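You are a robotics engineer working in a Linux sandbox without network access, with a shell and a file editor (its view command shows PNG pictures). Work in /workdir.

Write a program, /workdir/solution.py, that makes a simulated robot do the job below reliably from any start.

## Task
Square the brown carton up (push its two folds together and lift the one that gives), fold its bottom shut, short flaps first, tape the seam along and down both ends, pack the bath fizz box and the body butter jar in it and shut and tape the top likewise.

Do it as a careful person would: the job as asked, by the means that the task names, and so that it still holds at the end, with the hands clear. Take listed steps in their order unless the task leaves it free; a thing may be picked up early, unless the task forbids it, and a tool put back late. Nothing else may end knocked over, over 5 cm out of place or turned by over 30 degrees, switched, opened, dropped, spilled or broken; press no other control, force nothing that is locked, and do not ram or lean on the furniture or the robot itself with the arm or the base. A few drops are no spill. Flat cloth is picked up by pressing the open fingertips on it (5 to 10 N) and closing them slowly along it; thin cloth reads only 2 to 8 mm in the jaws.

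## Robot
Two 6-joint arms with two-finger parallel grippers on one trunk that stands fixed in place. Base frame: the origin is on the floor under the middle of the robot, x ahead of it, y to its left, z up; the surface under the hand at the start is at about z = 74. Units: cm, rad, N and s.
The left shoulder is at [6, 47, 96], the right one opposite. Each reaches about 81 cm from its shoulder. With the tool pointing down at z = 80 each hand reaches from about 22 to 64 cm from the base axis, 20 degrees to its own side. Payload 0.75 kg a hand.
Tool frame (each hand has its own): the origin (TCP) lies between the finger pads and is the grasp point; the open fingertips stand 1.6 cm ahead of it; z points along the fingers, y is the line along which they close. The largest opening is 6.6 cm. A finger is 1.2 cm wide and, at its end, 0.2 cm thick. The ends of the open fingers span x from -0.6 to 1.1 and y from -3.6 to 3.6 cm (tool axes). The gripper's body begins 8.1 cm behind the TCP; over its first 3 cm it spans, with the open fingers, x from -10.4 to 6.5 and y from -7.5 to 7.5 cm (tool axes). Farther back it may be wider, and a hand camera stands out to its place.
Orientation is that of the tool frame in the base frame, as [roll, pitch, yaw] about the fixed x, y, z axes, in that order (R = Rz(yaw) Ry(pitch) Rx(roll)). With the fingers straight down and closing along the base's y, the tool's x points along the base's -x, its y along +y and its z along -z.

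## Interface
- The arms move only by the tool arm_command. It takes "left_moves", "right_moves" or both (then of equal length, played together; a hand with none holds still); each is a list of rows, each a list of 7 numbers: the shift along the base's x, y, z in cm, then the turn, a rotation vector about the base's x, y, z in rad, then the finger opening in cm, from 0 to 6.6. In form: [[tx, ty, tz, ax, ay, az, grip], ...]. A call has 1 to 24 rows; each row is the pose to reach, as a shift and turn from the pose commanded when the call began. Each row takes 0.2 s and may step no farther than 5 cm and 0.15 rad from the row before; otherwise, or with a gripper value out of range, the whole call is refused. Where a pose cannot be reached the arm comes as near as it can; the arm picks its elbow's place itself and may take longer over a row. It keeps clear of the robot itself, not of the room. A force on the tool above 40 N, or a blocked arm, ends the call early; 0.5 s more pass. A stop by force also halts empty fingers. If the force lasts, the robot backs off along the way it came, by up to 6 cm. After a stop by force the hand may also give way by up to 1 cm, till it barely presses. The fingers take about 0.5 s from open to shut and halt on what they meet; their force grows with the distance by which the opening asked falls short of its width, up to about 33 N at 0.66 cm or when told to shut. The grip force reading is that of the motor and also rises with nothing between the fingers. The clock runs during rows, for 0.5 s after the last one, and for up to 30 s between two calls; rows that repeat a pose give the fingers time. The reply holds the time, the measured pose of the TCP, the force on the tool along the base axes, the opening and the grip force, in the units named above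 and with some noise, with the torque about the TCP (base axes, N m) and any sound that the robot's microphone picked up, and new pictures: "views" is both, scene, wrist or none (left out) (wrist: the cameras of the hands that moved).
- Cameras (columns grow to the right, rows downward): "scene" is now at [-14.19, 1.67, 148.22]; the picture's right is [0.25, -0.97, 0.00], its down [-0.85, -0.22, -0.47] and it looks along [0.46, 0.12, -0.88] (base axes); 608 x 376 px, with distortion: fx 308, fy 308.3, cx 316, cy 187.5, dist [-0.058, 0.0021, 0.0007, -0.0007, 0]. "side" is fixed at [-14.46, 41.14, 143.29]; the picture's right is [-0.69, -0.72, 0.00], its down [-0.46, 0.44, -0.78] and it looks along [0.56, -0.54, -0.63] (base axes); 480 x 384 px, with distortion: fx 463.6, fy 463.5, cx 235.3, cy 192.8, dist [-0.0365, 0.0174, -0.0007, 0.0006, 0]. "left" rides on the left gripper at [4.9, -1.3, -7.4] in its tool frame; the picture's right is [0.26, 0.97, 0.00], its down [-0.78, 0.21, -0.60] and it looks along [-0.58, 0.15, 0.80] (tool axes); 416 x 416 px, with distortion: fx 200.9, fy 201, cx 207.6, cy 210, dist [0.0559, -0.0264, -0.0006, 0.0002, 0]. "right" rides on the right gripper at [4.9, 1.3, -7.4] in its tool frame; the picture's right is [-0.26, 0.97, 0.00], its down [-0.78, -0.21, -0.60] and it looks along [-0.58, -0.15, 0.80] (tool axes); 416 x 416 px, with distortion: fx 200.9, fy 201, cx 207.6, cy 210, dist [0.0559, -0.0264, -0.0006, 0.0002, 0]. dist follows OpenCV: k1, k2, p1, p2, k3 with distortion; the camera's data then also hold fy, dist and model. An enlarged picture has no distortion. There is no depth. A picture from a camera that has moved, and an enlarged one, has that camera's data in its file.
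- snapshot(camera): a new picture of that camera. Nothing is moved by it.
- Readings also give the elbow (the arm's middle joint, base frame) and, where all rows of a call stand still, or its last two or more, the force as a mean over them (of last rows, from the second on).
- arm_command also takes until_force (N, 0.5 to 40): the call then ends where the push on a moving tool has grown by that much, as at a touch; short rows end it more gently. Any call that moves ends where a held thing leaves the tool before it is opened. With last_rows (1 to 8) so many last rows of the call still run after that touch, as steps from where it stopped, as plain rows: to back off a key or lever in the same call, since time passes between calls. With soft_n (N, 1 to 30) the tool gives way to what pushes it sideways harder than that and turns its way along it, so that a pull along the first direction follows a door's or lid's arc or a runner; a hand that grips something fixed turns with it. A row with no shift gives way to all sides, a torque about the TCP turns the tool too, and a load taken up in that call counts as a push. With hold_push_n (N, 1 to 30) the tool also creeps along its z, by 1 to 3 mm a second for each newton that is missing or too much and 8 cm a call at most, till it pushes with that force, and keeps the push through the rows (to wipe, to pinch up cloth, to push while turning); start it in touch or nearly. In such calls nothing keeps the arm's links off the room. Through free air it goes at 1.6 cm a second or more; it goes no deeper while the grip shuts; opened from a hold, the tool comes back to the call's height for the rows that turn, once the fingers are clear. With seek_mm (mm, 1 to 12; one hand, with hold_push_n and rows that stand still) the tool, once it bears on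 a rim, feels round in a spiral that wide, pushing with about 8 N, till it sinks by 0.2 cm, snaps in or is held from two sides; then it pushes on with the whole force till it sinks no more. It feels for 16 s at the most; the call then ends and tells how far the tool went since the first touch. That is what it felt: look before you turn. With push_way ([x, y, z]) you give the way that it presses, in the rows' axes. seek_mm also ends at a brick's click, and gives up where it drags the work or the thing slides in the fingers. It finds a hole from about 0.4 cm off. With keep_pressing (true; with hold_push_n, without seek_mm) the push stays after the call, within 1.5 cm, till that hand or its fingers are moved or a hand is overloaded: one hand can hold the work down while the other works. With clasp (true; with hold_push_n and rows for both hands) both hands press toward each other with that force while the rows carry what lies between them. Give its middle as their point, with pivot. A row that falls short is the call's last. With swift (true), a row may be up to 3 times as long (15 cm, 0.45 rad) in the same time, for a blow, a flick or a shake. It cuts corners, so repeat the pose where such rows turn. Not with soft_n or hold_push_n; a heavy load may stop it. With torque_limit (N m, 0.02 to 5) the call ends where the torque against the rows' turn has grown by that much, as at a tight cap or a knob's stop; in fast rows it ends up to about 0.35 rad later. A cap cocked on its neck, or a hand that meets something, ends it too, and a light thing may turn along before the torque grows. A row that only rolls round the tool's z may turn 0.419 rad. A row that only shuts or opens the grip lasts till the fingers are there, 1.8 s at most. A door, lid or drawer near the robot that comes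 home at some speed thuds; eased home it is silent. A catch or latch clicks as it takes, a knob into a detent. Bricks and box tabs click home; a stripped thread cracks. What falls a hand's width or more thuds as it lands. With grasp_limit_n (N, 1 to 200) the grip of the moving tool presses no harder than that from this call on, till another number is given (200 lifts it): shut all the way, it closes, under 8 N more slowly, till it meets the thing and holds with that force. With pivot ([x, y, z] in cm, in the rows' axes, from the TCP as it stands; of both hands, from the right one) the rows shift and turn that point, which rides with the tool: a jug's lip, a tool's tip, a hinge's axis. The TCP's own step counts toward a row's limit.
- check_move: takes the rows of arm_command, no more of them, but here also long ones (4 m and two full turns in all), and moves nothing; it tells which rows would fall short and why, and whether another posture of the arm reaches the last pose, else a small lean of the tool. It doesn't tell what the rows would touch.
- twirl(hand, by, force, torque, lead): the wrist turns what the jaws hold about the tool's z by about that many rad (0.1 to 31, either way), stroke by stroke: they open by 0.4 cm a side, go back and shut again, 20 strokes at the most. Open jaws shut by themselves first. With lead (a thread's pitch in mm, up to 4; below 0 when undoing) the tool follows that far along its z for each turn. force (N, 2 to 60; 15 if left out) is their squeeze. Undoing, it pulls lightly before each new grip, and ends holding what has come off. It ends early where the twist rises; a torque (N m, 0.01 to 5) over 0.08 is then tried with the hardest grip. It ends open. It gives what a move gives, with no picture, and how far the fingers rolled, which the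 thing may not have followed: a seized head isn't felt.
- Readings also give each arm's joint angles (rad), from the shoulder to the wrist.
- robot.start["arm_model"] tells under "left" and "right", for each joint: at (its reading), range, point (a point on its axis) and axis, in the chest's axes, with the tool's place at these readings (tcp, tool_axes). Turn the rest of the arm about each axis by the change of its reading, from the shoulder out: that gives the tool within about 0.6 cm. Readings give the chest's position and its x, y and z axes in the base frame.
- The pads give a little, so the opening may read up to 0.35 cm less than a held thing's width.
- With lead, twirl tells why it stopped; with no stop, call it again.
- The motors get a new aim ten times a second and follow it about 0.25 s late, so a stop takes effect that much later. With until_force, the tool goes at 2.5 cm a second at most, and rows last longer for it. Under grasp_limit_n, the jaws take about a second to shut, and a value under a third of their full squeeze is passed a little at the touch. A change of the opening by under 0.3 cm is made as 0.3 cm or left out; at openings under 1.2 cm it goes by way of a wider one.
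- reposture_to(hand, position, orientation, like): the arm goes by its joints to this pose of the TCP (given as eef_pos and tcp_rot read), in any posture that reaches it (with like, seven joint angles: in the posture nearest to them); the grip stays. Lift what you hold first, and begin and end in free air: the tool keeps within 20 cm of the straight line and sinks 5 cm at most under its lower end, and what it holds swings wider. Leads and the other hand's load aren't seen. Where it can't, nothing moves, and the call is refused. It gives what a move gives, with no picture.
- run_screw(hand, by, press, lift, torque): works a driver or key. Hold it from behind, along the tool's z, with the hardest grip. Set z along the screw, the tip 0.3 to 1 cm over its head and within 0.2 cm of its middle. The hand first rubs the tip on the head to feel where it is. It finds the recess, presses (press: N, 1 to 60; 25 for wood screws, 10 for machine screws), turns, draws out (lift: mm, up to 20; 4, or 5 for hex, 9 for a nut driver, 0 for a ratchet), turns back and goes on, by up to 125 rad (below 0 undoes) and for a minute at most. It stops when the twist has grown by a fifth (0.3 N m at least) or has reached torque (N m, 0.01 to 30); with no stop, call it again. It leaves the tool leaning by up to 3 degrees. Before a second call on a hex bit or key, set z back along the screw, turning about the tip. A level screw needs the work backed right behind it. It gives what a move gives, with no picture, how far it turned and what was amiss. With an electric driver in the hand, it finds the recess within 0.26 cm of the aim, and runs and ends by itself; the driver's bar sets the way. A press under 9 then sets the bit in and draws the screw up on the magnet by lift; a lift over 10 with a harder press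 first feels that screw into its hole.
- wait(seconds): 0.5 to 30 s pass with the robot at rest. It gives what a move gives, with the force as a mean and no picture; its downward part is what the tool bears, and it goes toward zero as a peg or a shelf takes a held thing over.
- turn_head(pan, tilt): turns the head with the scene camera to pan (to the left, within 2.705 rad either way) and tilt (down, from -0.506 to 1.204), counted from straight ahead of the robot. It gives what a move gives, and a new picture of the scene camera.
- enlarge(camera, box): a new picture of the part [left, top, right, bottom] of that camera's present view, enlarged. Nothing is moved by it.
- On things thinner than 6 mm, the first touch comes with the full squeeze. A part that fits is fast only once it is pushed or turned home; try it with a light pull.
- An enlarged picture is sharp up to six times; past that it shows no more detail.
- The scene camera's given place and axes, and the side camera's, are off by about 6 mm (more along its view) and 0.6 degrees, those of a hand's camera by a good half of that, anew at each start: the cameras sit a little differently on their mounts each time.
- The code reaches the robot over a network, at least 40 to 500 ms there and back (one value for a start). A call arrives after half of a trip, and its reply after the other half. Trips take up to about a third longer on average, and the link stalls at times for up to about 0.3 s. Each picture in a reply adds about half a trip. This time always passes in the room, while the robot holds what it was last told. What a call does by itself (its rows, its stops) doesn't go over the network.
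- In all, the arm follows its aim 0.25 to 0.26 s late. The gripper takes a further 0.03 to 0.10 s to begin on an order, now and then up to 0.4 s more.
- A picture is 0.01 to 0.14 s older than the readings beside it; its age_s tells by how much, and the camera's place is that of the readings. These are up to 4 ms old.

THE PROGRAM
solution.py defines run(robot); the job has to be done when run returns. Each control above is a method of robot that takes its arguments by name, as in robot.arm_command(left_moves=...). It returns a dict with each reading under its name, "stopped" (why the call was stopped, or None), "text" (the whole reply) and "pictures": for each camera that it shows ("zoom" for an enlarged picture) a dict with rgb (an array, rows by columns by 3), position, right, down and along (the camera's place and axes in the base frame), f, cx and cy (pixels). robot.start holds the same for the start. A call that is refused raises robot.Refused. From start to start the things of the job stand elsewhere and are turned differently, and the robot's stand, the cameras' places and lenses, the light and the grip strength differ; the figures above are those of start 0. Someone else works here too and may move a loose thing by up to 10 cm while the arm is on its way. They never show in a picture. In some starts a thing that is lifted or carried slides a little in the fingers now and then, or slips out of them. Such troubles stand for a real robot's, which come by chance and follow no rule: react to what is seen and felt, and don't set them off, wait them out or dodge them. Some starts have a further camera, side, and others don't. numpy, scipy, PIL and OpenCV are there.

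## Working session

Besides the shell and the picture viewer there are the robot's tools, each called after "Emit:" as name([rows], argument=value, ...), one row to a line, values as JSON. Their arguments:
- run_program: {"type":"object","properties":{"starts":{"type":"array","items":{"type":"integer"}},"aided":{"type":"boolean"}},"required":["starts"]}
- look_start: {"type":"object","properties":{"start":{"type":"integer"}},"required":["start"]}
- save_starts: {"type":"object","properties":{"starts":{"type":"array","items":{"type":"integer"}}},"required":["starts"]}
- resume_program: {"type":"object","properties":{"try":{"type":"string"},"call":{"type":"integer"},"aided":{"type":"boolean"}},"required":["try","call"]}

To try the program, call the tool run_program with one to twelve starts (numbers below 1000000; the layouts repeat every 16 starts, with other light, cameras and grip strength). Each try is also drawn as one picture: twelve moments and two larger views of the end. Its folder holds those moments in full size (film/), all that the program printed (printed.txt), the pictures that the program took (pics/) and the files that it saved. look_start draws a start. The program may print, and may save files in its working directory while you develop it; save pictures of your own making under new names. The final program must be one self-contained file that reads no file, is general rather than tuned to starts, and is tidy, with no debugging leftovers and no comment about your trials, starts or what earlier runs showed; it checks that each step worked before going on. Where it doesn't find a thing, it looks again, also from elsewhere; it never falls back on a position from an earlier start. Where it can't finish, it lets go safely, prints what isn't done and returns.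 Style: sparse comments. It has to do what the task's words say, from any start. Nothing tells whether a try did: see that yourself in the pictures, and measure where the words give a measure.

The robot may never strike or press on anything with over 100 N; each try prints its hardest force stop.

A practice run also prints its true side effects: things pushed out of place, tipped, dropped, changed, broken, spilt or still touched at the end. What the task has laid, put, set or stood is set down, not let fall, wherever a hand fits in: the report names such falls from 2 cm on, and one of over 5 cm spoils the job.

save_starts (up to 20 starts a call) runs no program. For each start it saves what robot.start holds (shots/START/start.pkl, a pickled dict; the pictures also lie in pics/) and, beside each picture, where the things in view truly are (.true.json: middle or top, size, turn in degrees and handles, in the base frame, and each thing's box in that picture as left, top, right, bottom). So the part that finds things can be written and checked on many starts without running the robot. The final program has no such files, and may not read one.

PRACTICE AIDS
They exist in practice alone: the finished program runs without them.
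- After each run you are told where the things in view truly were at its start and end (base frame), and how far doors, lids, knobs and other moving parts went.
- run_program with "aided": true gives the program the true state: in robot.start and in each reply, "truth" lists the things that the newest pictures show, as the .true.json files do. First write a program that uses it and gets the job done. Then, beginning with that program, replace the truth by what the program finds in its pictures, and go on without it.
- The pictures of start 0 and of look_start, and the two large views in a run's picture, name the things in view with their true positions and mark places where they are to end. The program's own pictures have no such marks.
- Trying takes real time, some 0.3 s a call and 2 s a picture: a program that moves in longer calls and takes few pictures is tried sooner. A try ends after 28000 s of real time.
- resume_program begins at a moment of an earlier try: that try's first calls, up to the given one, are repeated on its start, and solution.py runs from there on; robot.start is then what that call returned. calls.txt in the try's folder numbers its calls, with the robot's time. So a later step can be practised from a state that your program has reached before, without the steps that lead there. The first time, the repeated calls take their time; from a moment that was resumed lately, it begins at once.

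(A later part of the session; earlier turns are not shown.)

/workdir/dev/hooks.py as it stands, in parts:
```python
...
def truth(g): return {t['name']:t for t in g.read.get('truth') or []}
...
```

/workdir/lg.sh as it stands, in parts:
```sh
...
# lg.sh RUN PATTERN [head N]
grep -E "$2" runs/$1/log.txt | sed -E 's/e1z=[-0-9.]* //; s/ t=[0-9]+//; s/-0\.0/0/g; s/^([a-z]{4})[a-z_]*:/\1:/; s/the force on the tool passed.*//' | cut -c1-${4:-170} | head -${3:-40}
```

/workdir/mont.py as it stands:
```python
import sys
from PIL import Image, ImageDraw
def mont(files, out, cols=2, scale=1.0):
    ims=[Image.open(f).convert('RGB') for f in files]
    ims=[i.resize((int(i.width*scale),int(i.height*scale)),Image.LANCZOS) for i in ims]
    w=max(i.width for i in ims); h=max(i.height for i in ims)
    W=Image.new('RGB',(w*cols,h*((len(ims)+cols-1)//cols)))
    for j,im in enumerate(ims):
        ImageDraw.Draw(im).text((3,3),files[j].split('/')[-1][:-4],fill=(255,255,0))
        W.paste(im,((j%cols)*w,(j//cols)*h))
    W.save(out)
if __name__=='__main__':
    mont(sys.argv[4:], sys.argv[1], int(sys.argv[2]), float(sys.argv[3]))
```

```bash
cd /workdir && for r in 037 038 039 040; do echo "#### $r"; grep -vE "NEW|KEY|^==" runs/${r}_start44/log.txt | sed -E 's/e1z=[-0-9.]* //; s/ t=[0-9]+//; s/-0\.0/0/g; s/ T=\[[^]]*\]//' | awk '{ if ($1=="roller") printf "   %s\n",$0; else printf "\n%s", substr($0,1,135)}' | grep -v '^$' | grep -E "roller|snap" | cut -c1-250 | head -24; done; ls runs/038_start44 runs/038_start44/pics | head -60
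```

```text
#### 037
   gun upright roller=40.0,-28.0,97.4 axis=-0.14,-0.99,03 dR=-2.8,3.0,-0.2 droller=-0.7,0.6,0.3
   gun far roller=46.3,-8.9,84.4 axis=-0.21,-0.98,0.01 dR=2.1,-0.1,-0.5 droller=0.0,0,0.1
press c=32.0,-6.3,85.9 e1=-0.98,0.18,00 top=0.00,0.00,-1.00 th=88 B[90 89 90 90] T[-2 4 0 0] | r 49.3,-7.5,102.5 e=0.9,-0.7,0.3 F=20,5,         roller u,v,h=11.9,-0.1,-5.2 lean=-6 axis=-0.18,-0.98,02
up c=31.9,-6.3,85.9 e1=-0.98,0.18,0.00 top=00,0.00,-1.00 th=88 B[90 89 90 90] T[-2 4 0 0] | r 49.6,-7.3,107.6 e=0.5,-0.4,0.0 F=2,1,-12          roller u,v,h=12.0,-0.3,-0.1 lean=-6 axis=-0.16,-0.99,01
corner c=31.9,-6.3,85.9 e1=-0.98,0.18,0.00 top=00,0.00,-1.00 th=88 B[90 89 90 90] T[-2 4 0 0] | r 48.4,-7.1,109.0 e=0.6,-0.4,0.6 F=19,5         roller u,v,h=11.4,0.0,1.0 lean=-4 axis=-0.16,-0.99,02
top c=31.9,-6.3,85.9 e1=-0.98,0.18,0.00 top=00,0.00,-1.00 th=88 B[90 90 90 90] T[-2 4 0 0] | r 36.4,-4.8,110.3 e=-0.1,-0.2,1.3 F=11,7,1         roller u,v,h=-0.2,0,1.8 lean=-2 axis=-0.21,-0.98,0.00
top c=31.9,-6.4,85.9 e1=-0.98,0.18,0.00 top=00,0.00,-1.00 th=88 B[90 90 90 90] T[-3 5 0 0] | r 25.4,-3.1,110.7 e=-0.1,-0.4,1.5 F=8,8,2          roller u,v,h=-9.7,-0.6,1.8 lean=3 axis=-0.16,-0.99,0.02
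edge c=31.9,-6.4,85.9 e1=-0.98,0.18,0.00 top=00,0.00,-1.00 th=88 B[90 90 90 90] T[-3 5 0 0] | r 22.0,-2.4,110.6 e=-0.1,-0.3,0.4 F=8,11,         roller u,v,h=-13.3,-0.8,1.6 lean=2 axis=-0.18,-0.98,0.04
out c=31.9,-6.4,85.9 e1=-0.98,0.18,0.00 top=00,0.00,-1.00 th=88 B[90 90 90 90] T[-3 5 0 0] | r 18.8,-1.8,110.5 e=0.1,-0.3,0.4 F=7,12,-3         roller u,v,h=-17.4,-0.6,1.6 lean=-0 axis=-0.22,-0.97,0.03
down -1 c=31.9,-6.4,85.9 e1=-0.98,0.18,0.00 top=00,0.00,-1.00 th=88 B[90 90 90 90] T[-3 5 0 0] | r 18.7,-1.7,107.3 e=0,-0.2,0.0 F=-1,1,         roller u,v,h=-17.2,-0.3,-1.4 lean=0 axis=-0.27,-0.96,0.04
down -3 c=31.9,-6.4,85.9 e1=-0.98,0.18,0.00 top=00,0.00,-1.00 th=88 B[90 90 90 90] T[-3 5 0 0] | r 18.8,-1.6,105.2 e=0.1,-0.1,-0.1 F=-1         roller u,v,h=-16.7,0.5,-3.9 lean=1 axis=-0.19,-0.98,02
down -5 c=31.9,-6.4,85.9 e1=-0.98,0.18,0.00 top=00,0.00,-1.00 th=88 B[90 90 90 90] T[-3 5 0 0] | r 18.4,-1.4,104.8 e=-0.3,0.1,1.4 F=-4,         roller u,v,h=-17.3,0.7,-4.3 lean=0 axis=-0.20,-0.98,02
away c=31.9,-6.4,85.9 e1=-0.98,0.18,00 top=0.00,0.00,-1.00 th=88 B[90 90 90 90] T[-3 5 0 0] | r 16.5,-1.3,103.8 e=0.2,-0.3,0.5 F=4,9,-2         roller u,v,h=-19.1,-0.3,-5.3 lean=1 axis=-0.20,-0.98,0.02
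up c=31.9,-6.4,85.9 e1=-0.98,0.18,00 top=0.00,0.00,-1.00 th=88 B[90 90 90 90] T[-3 5 0 0] | r 18.8,-1.6,110.6 e=0.1,-0.1,-0.2 F=-1,3,-7         roller u,v,h=-19.7,-0.2,1.9 lean=-7 axis=-0.25,-0.97,0.04
#### 038
lean c=31.9,-6.4,85.9 e1=-0.98,0.18,0.00 top=00,0.00,-1.00 th=88 B[90 90 90 90] T[-3 6 0 0] | r 10.6,-0.3,104.6 e=0.3,-0.3,0.3 F=3,-1,6         roller u,v,h=-7.0,-1.7,1.7 lean=58 axis=-0.27,-0.96,0.02
edge c=31.9,-6.4,85.9 e1=-0.98,0.18,0.00 top=00,0.00,-1.00 th=88 B[90 90 90 90] T[-3 6 0 0] | r 8.1,0.3,103.4 e=0.1,-0.1,0.6 F=1,3,9          roller u,v,h=-8.7,-1.7,1.6 lean=62 axis=-0.28,-0.96,00
down -1.5 c=31.9,-6.4,85.9 e1=-0.98,0.18,0.00 top=00,0.00,-1.00 th=88 B[90 90 90 90] T[-3 6 0 0] | r 8.7,0.2,101.9 e=0.2,-0.1,0.8 F=-1,         roller u,v,h=-7.0,-1.7,1.8 lean=68 axis=-0.27,-0.96,0.02
down -3.5 c=31.9,-6.4,85.9 e1=-0.98,0.18,0.00 top=00,0.00,-1.00 th=88 B[90 90 90 90] T[-3 6 0 0] | r 8.8,0.3,99.9 e=0.2,0,0.8 F=-2,4,10         roller u,v,h=-6.1,-2.3,1.8 lean=74 axis=-0.28,-0.96,0.05
down -6 c=31.9,-6.5,85.9 e1=-0.98,0.18,0.00 top=00,0.00,-1.00 th=88 B[90 90 90 90] T[-3 6 0 0] | r 8.7,0.4,97.6 e=0.2,0.1,1.0 F=-2,5,10         roller u,v,h=-5.4,-3.1,1.7 lean=81 axis=-0.31,-0.94,0.10
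tip 48 c=31.9,-6.5,85.9 e1=-0.98,0.18,0.00 top=00,0.00,-1.00 th=88 B[90 90 90 90] T[-3 6 0 0] | r 10.6,0.0,100.1 e=0.1,0.1,1.3 F=-4,10,         roller u,v,h=-4.6,-3.3,1.8 lean=73 axis=-0.30,-0.94,0.14
tip 38 c=31.9,-6.5,85.9 e1=-0.98,0.18,0.00 top=00,0.00,-1.00 th=88 B[90 90 90 90] T[-3 6 0 0] | r 12.9,-0.5,102.3 e=0.1,0,1.8 F=-2,4,4          roller u,v,h=-3.5,-3.5,1.8 lean=65 axis=-0.29,-0.95,0.16
tip 28 c=31.9,-6.5,85.9 e1=-0.98,0.18,0.00 top=00,0.00,-1.00 th=88 B[90 90 90 90] T[-3 6 0 0] | r 15.4,-0.8,104.5 e=0.2,0.0,2.7 F=-3,-3         roller u,v,h=-2.6,-3.1,1.9 lean=57 axis=-0.25,-0.95,0.16
away c=31.9,-6.5,85.9 e1=-0.98,0.18,0.00 top=00,0.00,-1.00 th=88 B[90 90 90 90] T[-3 6 0 0] | r 13.6,-0.3,104.1 e=0.4,0.2,2.5 F=5,-8,12         roller u,v,h=-4.0,-3.1,1.9 lean=59 axis=-0.26,-0.95,0.17
up c=31.9,-6.5,85.9 e1=-0.98,0.18,00 top=0.00,0.00,-1.00 th=88 B[90 90 90 90] T[- 6 0 0] | r 10.8,-0.2,110.0 e=0.2,-0.2,-0.5 F=1,2,-10          roller u,v,h=-16.5,-4.2,1.6 lean=25 axis=-0.31,-0.94,0.17
#### 039
edge c=31.9,-6.4,85.9 e1=-0.98,0.18,0.00 top=00,0.00,-1.00 th=88 B[90 90 90 90] T[-3 5 0 0] | r 21.7,-2.3,110.0 e=0.0,-0.3,0.5 F=8,11,-         roller u,v,h=-14.3,-0.8,1.2 lean=0 axis=-0.16,-0.99,0.04 est=-13.7,0,1.7
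lean c=31.9,-6.4,85.9 e1=-0.98,0.18,0.00 top=00,0.00,-1.00 th=88 B[90 90 90 90] T[-3 5 0 0] | r 5.1,0.7,102.0 e=0.4,-0.3,-0.4 F=5,-10,-         roller u,v,h=-12.8,-2.5,-1.1 lean=57 axis=-0.30,-0.95,0.03 est=-14.2,-0.9,-0.7
in -12.5 c=32.2,-6.5,85.9 e1=-0.99,0.16,00 top=0.00,0.00,-1.00 th=88 B[90 90 90 90] T[-2 2 0 0] | r 6.1,0.4,101.8 e=-0.1,-0.3,-0.6 F=-9         roller u,v,h=-12.0,-2.3,-1.6 lean=56 axis=-0.28,-0.96,0.04 est=-13.2,-0.8,-1.1
in -11.5 c=32.5,-6.5,85.9 e1=-0.99,0.14,00 top=0.00,0.00,-1.00 th=88 B[90 90 90 90] T[-0 1 0 0] | r 6.9,0.3,101.9 e=-0.3,-0.2,-0.5 F=-1         roller u,v,h=-11.6,-2.4,-1.8 lean=55 axis=-0.29,-0.96,0.03 est=-12.6,-0.7,-1.1
in -10.3 c=32.7,-6.5,85.9 e1=-0.99,0.12,0.00 top=00,00,-1.00 th=88 B[90 90 90 90] T[0 1 0 0] | r 8.0,0.1,101.9 e=-0.4,-0.3,-0.5 F=-9,12         roller u,v,h=-11.4,-2.7,-2.6 lean=51 axis=-0.32,-0.95,0.03 est=-11.5,-0.7,-1.1
down -1 c=32.7,-6.5,85.9 e1=-0.99,0.12,0.00 top=00,00,-1.00 th=88 B[90 90 90 90] T[0 1 0 0] | r 8.2,0.1,100.8 e=-0.1,-0.2,-0.3 F=-5,3,3         roller u,v,h=-11.4,-2.9,-3.8 lean=50 axis=-0.34,-0.94,0.03 est=-11.3,-0.6,-2.3
down -2.5 c=32.7,-6.5,85.9 e1=-0.99,0.12,00 top=0.00,00,-1.00 th=88 B[90 90 90 90] T[0 1 0 0] | r 8.2,0.1,99.3 e=-0.2,-0.2,-0.2 F=-6,3,         roller u,v,h=-11.5,-3.0,-5.2 lean=50 axis=-0.35,-0.94,0.04 est=-11.3,-0.6,-3.7
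down -4 c=32.7,-6.5,85.9 e1=-0.99,0.12,00 top=0.00,00,-1.00 th=88 B[90 90 90 90] T[0 1 0 0] | r 8.2,0.1,97.9 e=-0.2,-0.2,-0.2 F=-6,2,3          roller u,v,h=-11.5,-2.9,-6.7 lean=50 axis=-0.34,-0.94,0.04 est=-11.3,-0.6,-5.1
tip 50 c=32.7,-6.5,85.9 e1=-0.99,0.12,00 top=0.00,00,-1.00 th=88 B[90 90 90 90] T[0 1 0 0] | r 10.1,-0.2,99.5 e=-0.1,-0.2,-0.4 F=-7,12,         roller u,v,h=-11.9,-2.7,-6.8 lean=41 axis=-0.33,-0.94,0.05 est=-11.4,-0.5,-5.3
tip 40 c=32.9,-6.4,85.9 e1=-0.99,0.12,0.00 top=00,00,-1.00 th=88 B[90 90 90 90] T[1 1 0 0] | r 12.0,-0.5,101.2 e=-0.5,-0.1,0 F=-8,13,-6         roller u,v,h=-12.8,-2.4,-6.4 lean=32 axis=-0.31,-0.95,0.07 est=-12.0,-0.4,-5.2
tip 30 c=32.9,-6.4,85.9 e1=-0.99,0.12,0.00 top=00,00,-1.00 th=88 B[90 90 90 90] T[- 1 0 0] | r 14.2,-0.9,102.9 e=-0.6,-0.1,0.9 F=-7,-1,         roller u,v,h=-13.5,-1.9,-5.6 lean=23 axis=-0.30,-0.95,0.07 est=-12.7,0.1,-4.7
away c=32.9,-6.4,85.9 e1=-0.99,0.12,0.00 top=00,00,-1.00 th=88 B[90 90 90 90] T[1 1 0 0] | r 12.9,-0.5,101.9 e=0.2,-0.1,0.4 F=3,-9,1          roller u,v,h=-13.0,-1.8,-6.1 lean=29 axis=-0.27,-0.96,0.07 est=-13.9,-0.1,-5.6
away c=32.9,-6.4,85.9 e1=-0.99,0.12,0.00 top=00,00,-1.00 th=88 B[90 90 90 90] T[1 1 0 0] | r 10.0,0,102.8 e=0.3,-0.2,0.3 F=2,-5,-5          roller u,v,h=-15.7,-1.6,-5.3 lean=29 axis=-0.28,-0.96,0.05 est=-17.0,-0.2,-4.8
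up c=32.9,-6.4,85.9 e1=-0.99,0.12,0.00 top=00,00,-1.00 th=88 B[90 90 90 90] T[1 1 0 0] | r 9.5,0,110.0 e=-0.2,-0.1,-0.4 F=-2,1,-11          roller u,v,h=-16.8,-2.2,1.7 lean=28 axis=-0.26,-0.96,0.09 est=-18.0,-0.6,2.3
#### 040
edge c=31.9,-6.5,85.9 e1=-0.98,0.18,0.00 top=00,0.00,-1.00 th=88 B[90 90 90 90] T[-4 6 0 0] | r 22.2,-2.4,110.1 e=0,-0.3,0.5 F=7,12,-3          roller u,v,h=-13.6,-1.0,1.2 lean=1 axis=-0.15,-0.99,0.04 est=-13.2,0,1.7
lean c=31.9,-6.6,85.9 e1=-0.98,0.18,0.00 top=00,0.00,-1.00 th=88 B[90 90 90 90] T[-4 6 0 0] | r 3.7,0.9,102.2 e=0.4,-0.4,-0.4 F=6,-10,-         roller u,v,h=-13.9,-2.4,-0.6 lean=58 axis=-0.29,-0.96,0.03 est=-15.2,-0.9,-0.1
   gun leaned roller=17.8,-6.2,89.2 axis=-0.29,-0.96,0.03 dR=1.7,-4.8,-0.7 droller=1.8,-0.1,-0.9
aimed c=31.9,-6.6,85.9 e1=-0.98,0.18,0.00 top=00,00,-1.00 th=88 B[90 90 90 90] T[-4 6 0 0] | r 3.8,0.8,101.8 e=0.5,-0.2,-0.7 F=-6,11,-8         roller u,v,h=-13.2,-1.0,-0.6 lean=60 axis=-0.21,-0.98,0.02 est=-13.2,-1.1,-0.6
   gun again roller=18.7,-5.0,89.2 axis=-0.21,-0.98,0.02 dR=0.3,0.3,-0.2 droller=-0.1,0.0,0.0
aimed c=31.9,-6.6,85.9 e1=-0.98,0.18,0.00 top=00,00,-1.00 th=88 B[90 90 90 90] T[-4 6 0 0] | r 4.1,0.7,101.7 e=0.5,-0.3,-0.7 F=-6,12,-1         roller u,v,h=-12.8,-1.2,-0.5 lean=61 axis=-0.21,-0.98,0.03 est=-13.0,-1.2,-0.7
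in -11.8 c=31.9,-6.6,85.9 e1=-0.98,0.18,00 top=0.00,00,-1.00 th=88 B[90 90 90 90] T[-4 6 0 0] | r 5.0,0.6,101.8 e=0.2,-0.2,-0.6 F=-8,12         roller u,v,h=-12.0,-1.1,-0.6 lean=60 axis=-0.20,-0.98,0.04 est=-12.1,-1.0,-0.7
in -10.6 c=32.2,-6.6,85.9 e1=-0.99,0.16,0.00 top=00,0.00,-1.00 th=88 B[90 90 90 90] T[-2 2 0 0] | r 5.6,0.5,102.0 e=-0.4,-0.1,-0.4 F=-1         roller u,v,h=-11.7,-0.7,-0.7 lean=59 axis=-0.19,-0.98,0.02 est=-11.7,-0.6,-0.8
down -1 c=32.2,-6.6,85.9 e1=-0.99,0.16,0.00 top=00,0.00,-1.00 th=88 B[90 90 90 90] T[-2 2 0 0] | r 5.8,0.4,100.6 e=-0.1,-0.2,-0.2 F=-5,         roller u,v,h=-11.7,-0.8,-2.4 lean=57 axis=-0.20,-0.98,0.02 est=-11.5,-0.7,-2.3
down -2.5 c=32.2,-6.6,85.9 e1=-0.99,0.16,0.00 top=00,0.00,-1.00 th=88 B[90 90 90 90] T[-2 2 0 0] | r 5.8,0.5,99.0 e=-0.2,-0.1,-0.3 F=-5         roller u,v,h=-11.7,-0.7,-3.9 lean=57 axis=-0.19,-0.98,0.02 est=-11.6,-0.6,-3.8
down -4.5 c=32.2,-6.6,85.9 e1=-0.99,0.16,0.00 top=00,0.00,-1.00 th=88 B[90 90 90 90] T[-2 2 0 0] | r 5.8,0.5,97.2 e=-0.2,-0.2,-0.1 F=-5         roller u,v,h=-11.7,-0.6,-5.7 lean=57 axis=-0.20,-0.98,00 est=-11.5,-0.6,-5.7
tip 52 c=32.2,-6.6,85.9 e1=-0.99,0.16,0.00 top=00,00,-1.00 th=88 B[90 90 90 90] T[-2 2 0 0] | r 8.0,0.1,98.9 e=0.1,-0.2,-0.6 F=-6,11,-1         roller u,v,h=-11.7,-0.7,-6.0 lean=49 axis=-0.20,-0.98,0.02 est=-11.4,-0.8,-6.1
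tip 42 c=32.2,-6.6,85.9 e1=-0.99,0.16,0.00 top=00,00,-1.00 th=88 B[90 90 90 90] T[-2 2 0 0] | r 10.4,-0.3,100.6 e=0.3,-0.2,-0.6 F=-4,13         roller u,v,h=-12.2,-0.5,-6.2 lean=39 axis=-0.21,-0.98,00 est=-11.7,-0.7,-6.3
away c=32.2,-6.6,85.9 e1=-0.99,0.16,0.00 top=00,00,-1.00 th=88 B[90 90 90 90] T[-2 2 0 0] | r 7.0,0.4,101.6 e=0.4,-0.2,-0.1 F=4,-10,-1          roller u,v,h=-15.5,-0.3,-5.3 lean=39 axis=-0.20,-0.98,0.00 est=-15.1,-0.6,-5.4
up c=32.2,-6.6,85.9 e1=-0.99,0.16,0.00 top=00,00,-1.00 th=88 B[90 90 90 90] T[-2 2 0 0] | r 7.9,0.3,110.5 e=0.2,-0.1,-0.4 F=-4,4,-9          roller u,v,h=-17.2,-0.5,2.3 lean=31 axis=-0.19,-0.98,0.02 est=-16.6,-0.6,2.3
runs/038_start44:
calls.txt
ck_cut.pkl
film
film.png
log.txt
pics
printed.txt
solution.py
truth.jsonl

runs/038_start44/pics:
219_scene.json
219_scene.png
223_zoom.json
223_zoom.png
224_scene.json
224_scene.png
226_zoom.json
226_zoom.png
227_scene.json
227_scene.png
229_zoom.json
229_zoom.png
230_scene.json
230_scene.png
232_zoom.json
232_zoom.png
233_scene.json
233_scene.png
235_zoom.json
235_zoom.png
236_scene.json
236_scene.png
238_zoom.json
238_zoom.png
239_scene.json
239_scene.png
241_zoom.json
241_zoom.png
242_scene.json
242_scene.png
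244_zoom.json
244_zoom.png
245_scene.json
245_scene.png
247_zoom.json
247_zoom.png
248_scene.json
248_scene.png
253_zoom.json
253_zoom.png
254_zoom.json
254_zoom.png
255_scene.json
255_scene.png
```

```bash
cd /workdir && for r in 037 038 039 040; do echo "#### $r"; grep -E "heard|snap" runs/${r}_start44/log.txt | sed -E 's/ c=.*heard/ heard/' | cut -c1-100 | tr '\n' ';'; echo; done; python3 - <<'E'
import json
for r in ('037','039','040'):
    print(r,[(d['tag'],d['r'].get('heard')) for d in map(json.loads,open(f'runs/{r}_start44/truth.jsonl')) if d['r'].get('heard')])
E
ls runs/040_start44/pics/*zoom.png; ls runs/037_start44/pics/*zoom.png; python3 mont.py /tmp/m.png 3 0.8 $(ls runs/040_start44/pics/*zoom.png | tail -9)
```

```text
#### 037
up t=270 heard=rip;corner t=272 heard=rip;top t=276 heard=rip, rip;top t=300 heard=rip, rip;first t=300 heard=rip, rip;away t=315 heard=snap;
#### 038
up t=330 heard=snap;
#### 039
tip 50 t=325 heard=snap;
#### 040
in -10.6 t=319 heard=rip;down -1 t=320 heard=rip;down -2.5 t=322 heard=rip;
037 [('up', 'rip'), ('corner', 'rip'), ('top', 'rip, rip'), ('top', 'rip, rip'), ('first', 'rip, rip'), ('away', 'snap')]
039 [('tip 50', 'snap')]
040 [('in -10.6', 'rip'), ('down -1', 'rip'), ('down -2.5', 'rip')]
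runs/040_start44/pics/231_zoom.png
runs/040_start44/pics/234_zoom.png
runs/040_start44/pics/237_zoom.png
runs/040_start44/pics/240_zoom.png
runs/040_start44/pics/243_zoom.png
runs/040_start44/pics/247_zoom.png
runs/040_start44/pics/254_zoom.png
runs/040_start44/pics/255_zoom.png
runs/037_start44/pics/202_zoom.png
runs/037_start44/pics/213_zoom.png
runs/037_start44/pics/219_zoom.png
runs/037_start44/pics/222_zoom.png
runs/037_start44/pics/225_zoom.png
runs/037_start44/pics/228_zoom.png
runs/037_start44/pics/231_zoom.png
runs/037_start44/pics/234_zoom.png
runs/037_start44/pics/237_zoom.png
runs/037_start44/pics/242_zoom.png
runs/037_start44/pics/243_zoom.png
```

View /tmp/m.png

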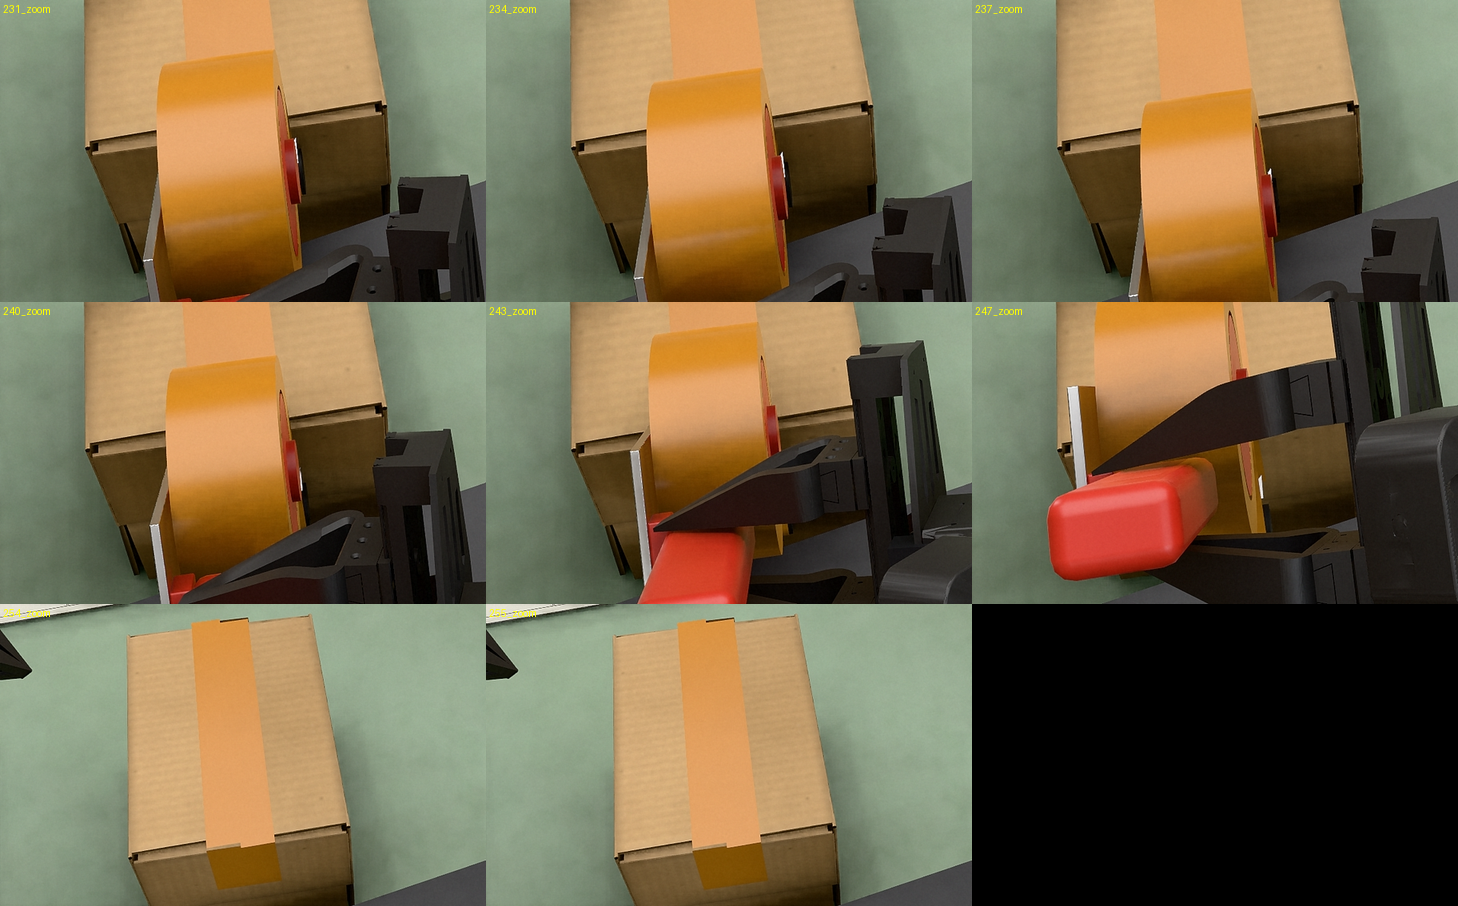

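```bash
cd /workdir && python3 mont.py /tmp/m.png 3 0.7 runs/037_start44/pics/{225,231,234,242}_zoom.png $(ls runs/039_start44/pics/*zoom.png | tail -2 | head -1) $(ls runs/038_start44/pics/*zoom.png | tail -2 | head -1); grep -E "NEW|KEY" runs/037_start44/log.txt runs/039_start44/log.txt runs/040_start44/log.txt | cut -c1-250 | grep -v KEY | head
```

```text
runs/037_start44/log.txt:   NEW {'name': 'bath fizz box', 'centre': [46.5, 24.7, 77.4], 'size': [12.5, 4.8, 5.0], 'yaw': -86.0, 'tilt': 0, 'foot_top_z': [74.9, 79.9]}
runs/037_start44/log.txt:   NEW {'name': 'body butter jar', 'centre': [37.4, 24.5, 77.6], 'size': [5.7, 5.7, 5.4], 'yaw': -89.0, 'tilt': 0, 'foot_top_z': [74.9, 80.3]}
runs/037_start44/log.txt:   NEW {'name': 'red tape gun', 'centre': [35.9, -25.4, 114.1], 'size': [30.7, 12.5, 5.8], 'yaw': 172.0, 'tilt': 90, 'foot_top_z': [97.8, 130.5], 'handles': [[36.2, -25.4, 123.6]]}
runs/037_start44/log.txt:   NEW {'name': 'order board', 'centre': [41.7, 24.6, 74.4], 'size': [15.0, 17.0, 0.9], 'yaw': -89.0, 'tilt': 0, 'foot_top_z': [74.0, 74.9]}
runs/039_start44/log.txt:   NEW {'name': 'bath fizz box', 'centre': [46.5, 24.7, 77.4], 'size': [12.5, 4.8, 5.0], 'yaw': -86.0, 'tilt': 0, 'foot_top_z': [74.9, 79.9]}
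runs/039_start44/log.txt:   NEW {'name': 'body butter jar', 'centre': [37.4, 24.5, 77.6], 'size': [5.7, 5.7, 5.4], 'yaw': -89.0, 'tilt': 0, 'foot_top_z': [74.9, 80.3]}
runs/039_start44/log.txt:   NEW {'name': 'red tape gun', 'centre': [38.1, -25.7, 113.8], 'size': [30.7, 12.5, 5.8], 'yaw': -24.0, 'tilt': 90, 'foot_top_z': [98.4, 129.3], 'handles': [[36.2, -25.3, 123.1]]}
runs/040_start44/log.txt:   NEW {'name': 'bath fizz box', 'centre': [46.5, 24.7, 77.4], 'size': [12.5, 4.8, 5.0], 'yaw': -86.0, 'tilt': 0, 'foot_top_z': [74.9, 79.9]}
runs/040_start44/log.txt:   NEW {'name': 'body butter jar', 'centre': [37.4, 24.5, 77.6], 'size': [5.7, 5.7, 5.4], 'yaw': -89.0, 'tilt': 0, 'foot_top_z': [74.9, 80.3]}
runs/040_start44/log.txt:   NEW {'name': 'red tape gun', 'centre': [36.8, -25.3, 115.3], 'size': [30.7, 12.5, 5.8], 'yaw': 94.0, 'tilt': 94, 'foot_top_z': [99.7, 130.9], 'handles': [[35.1, -25.7, 124.6]]}
```

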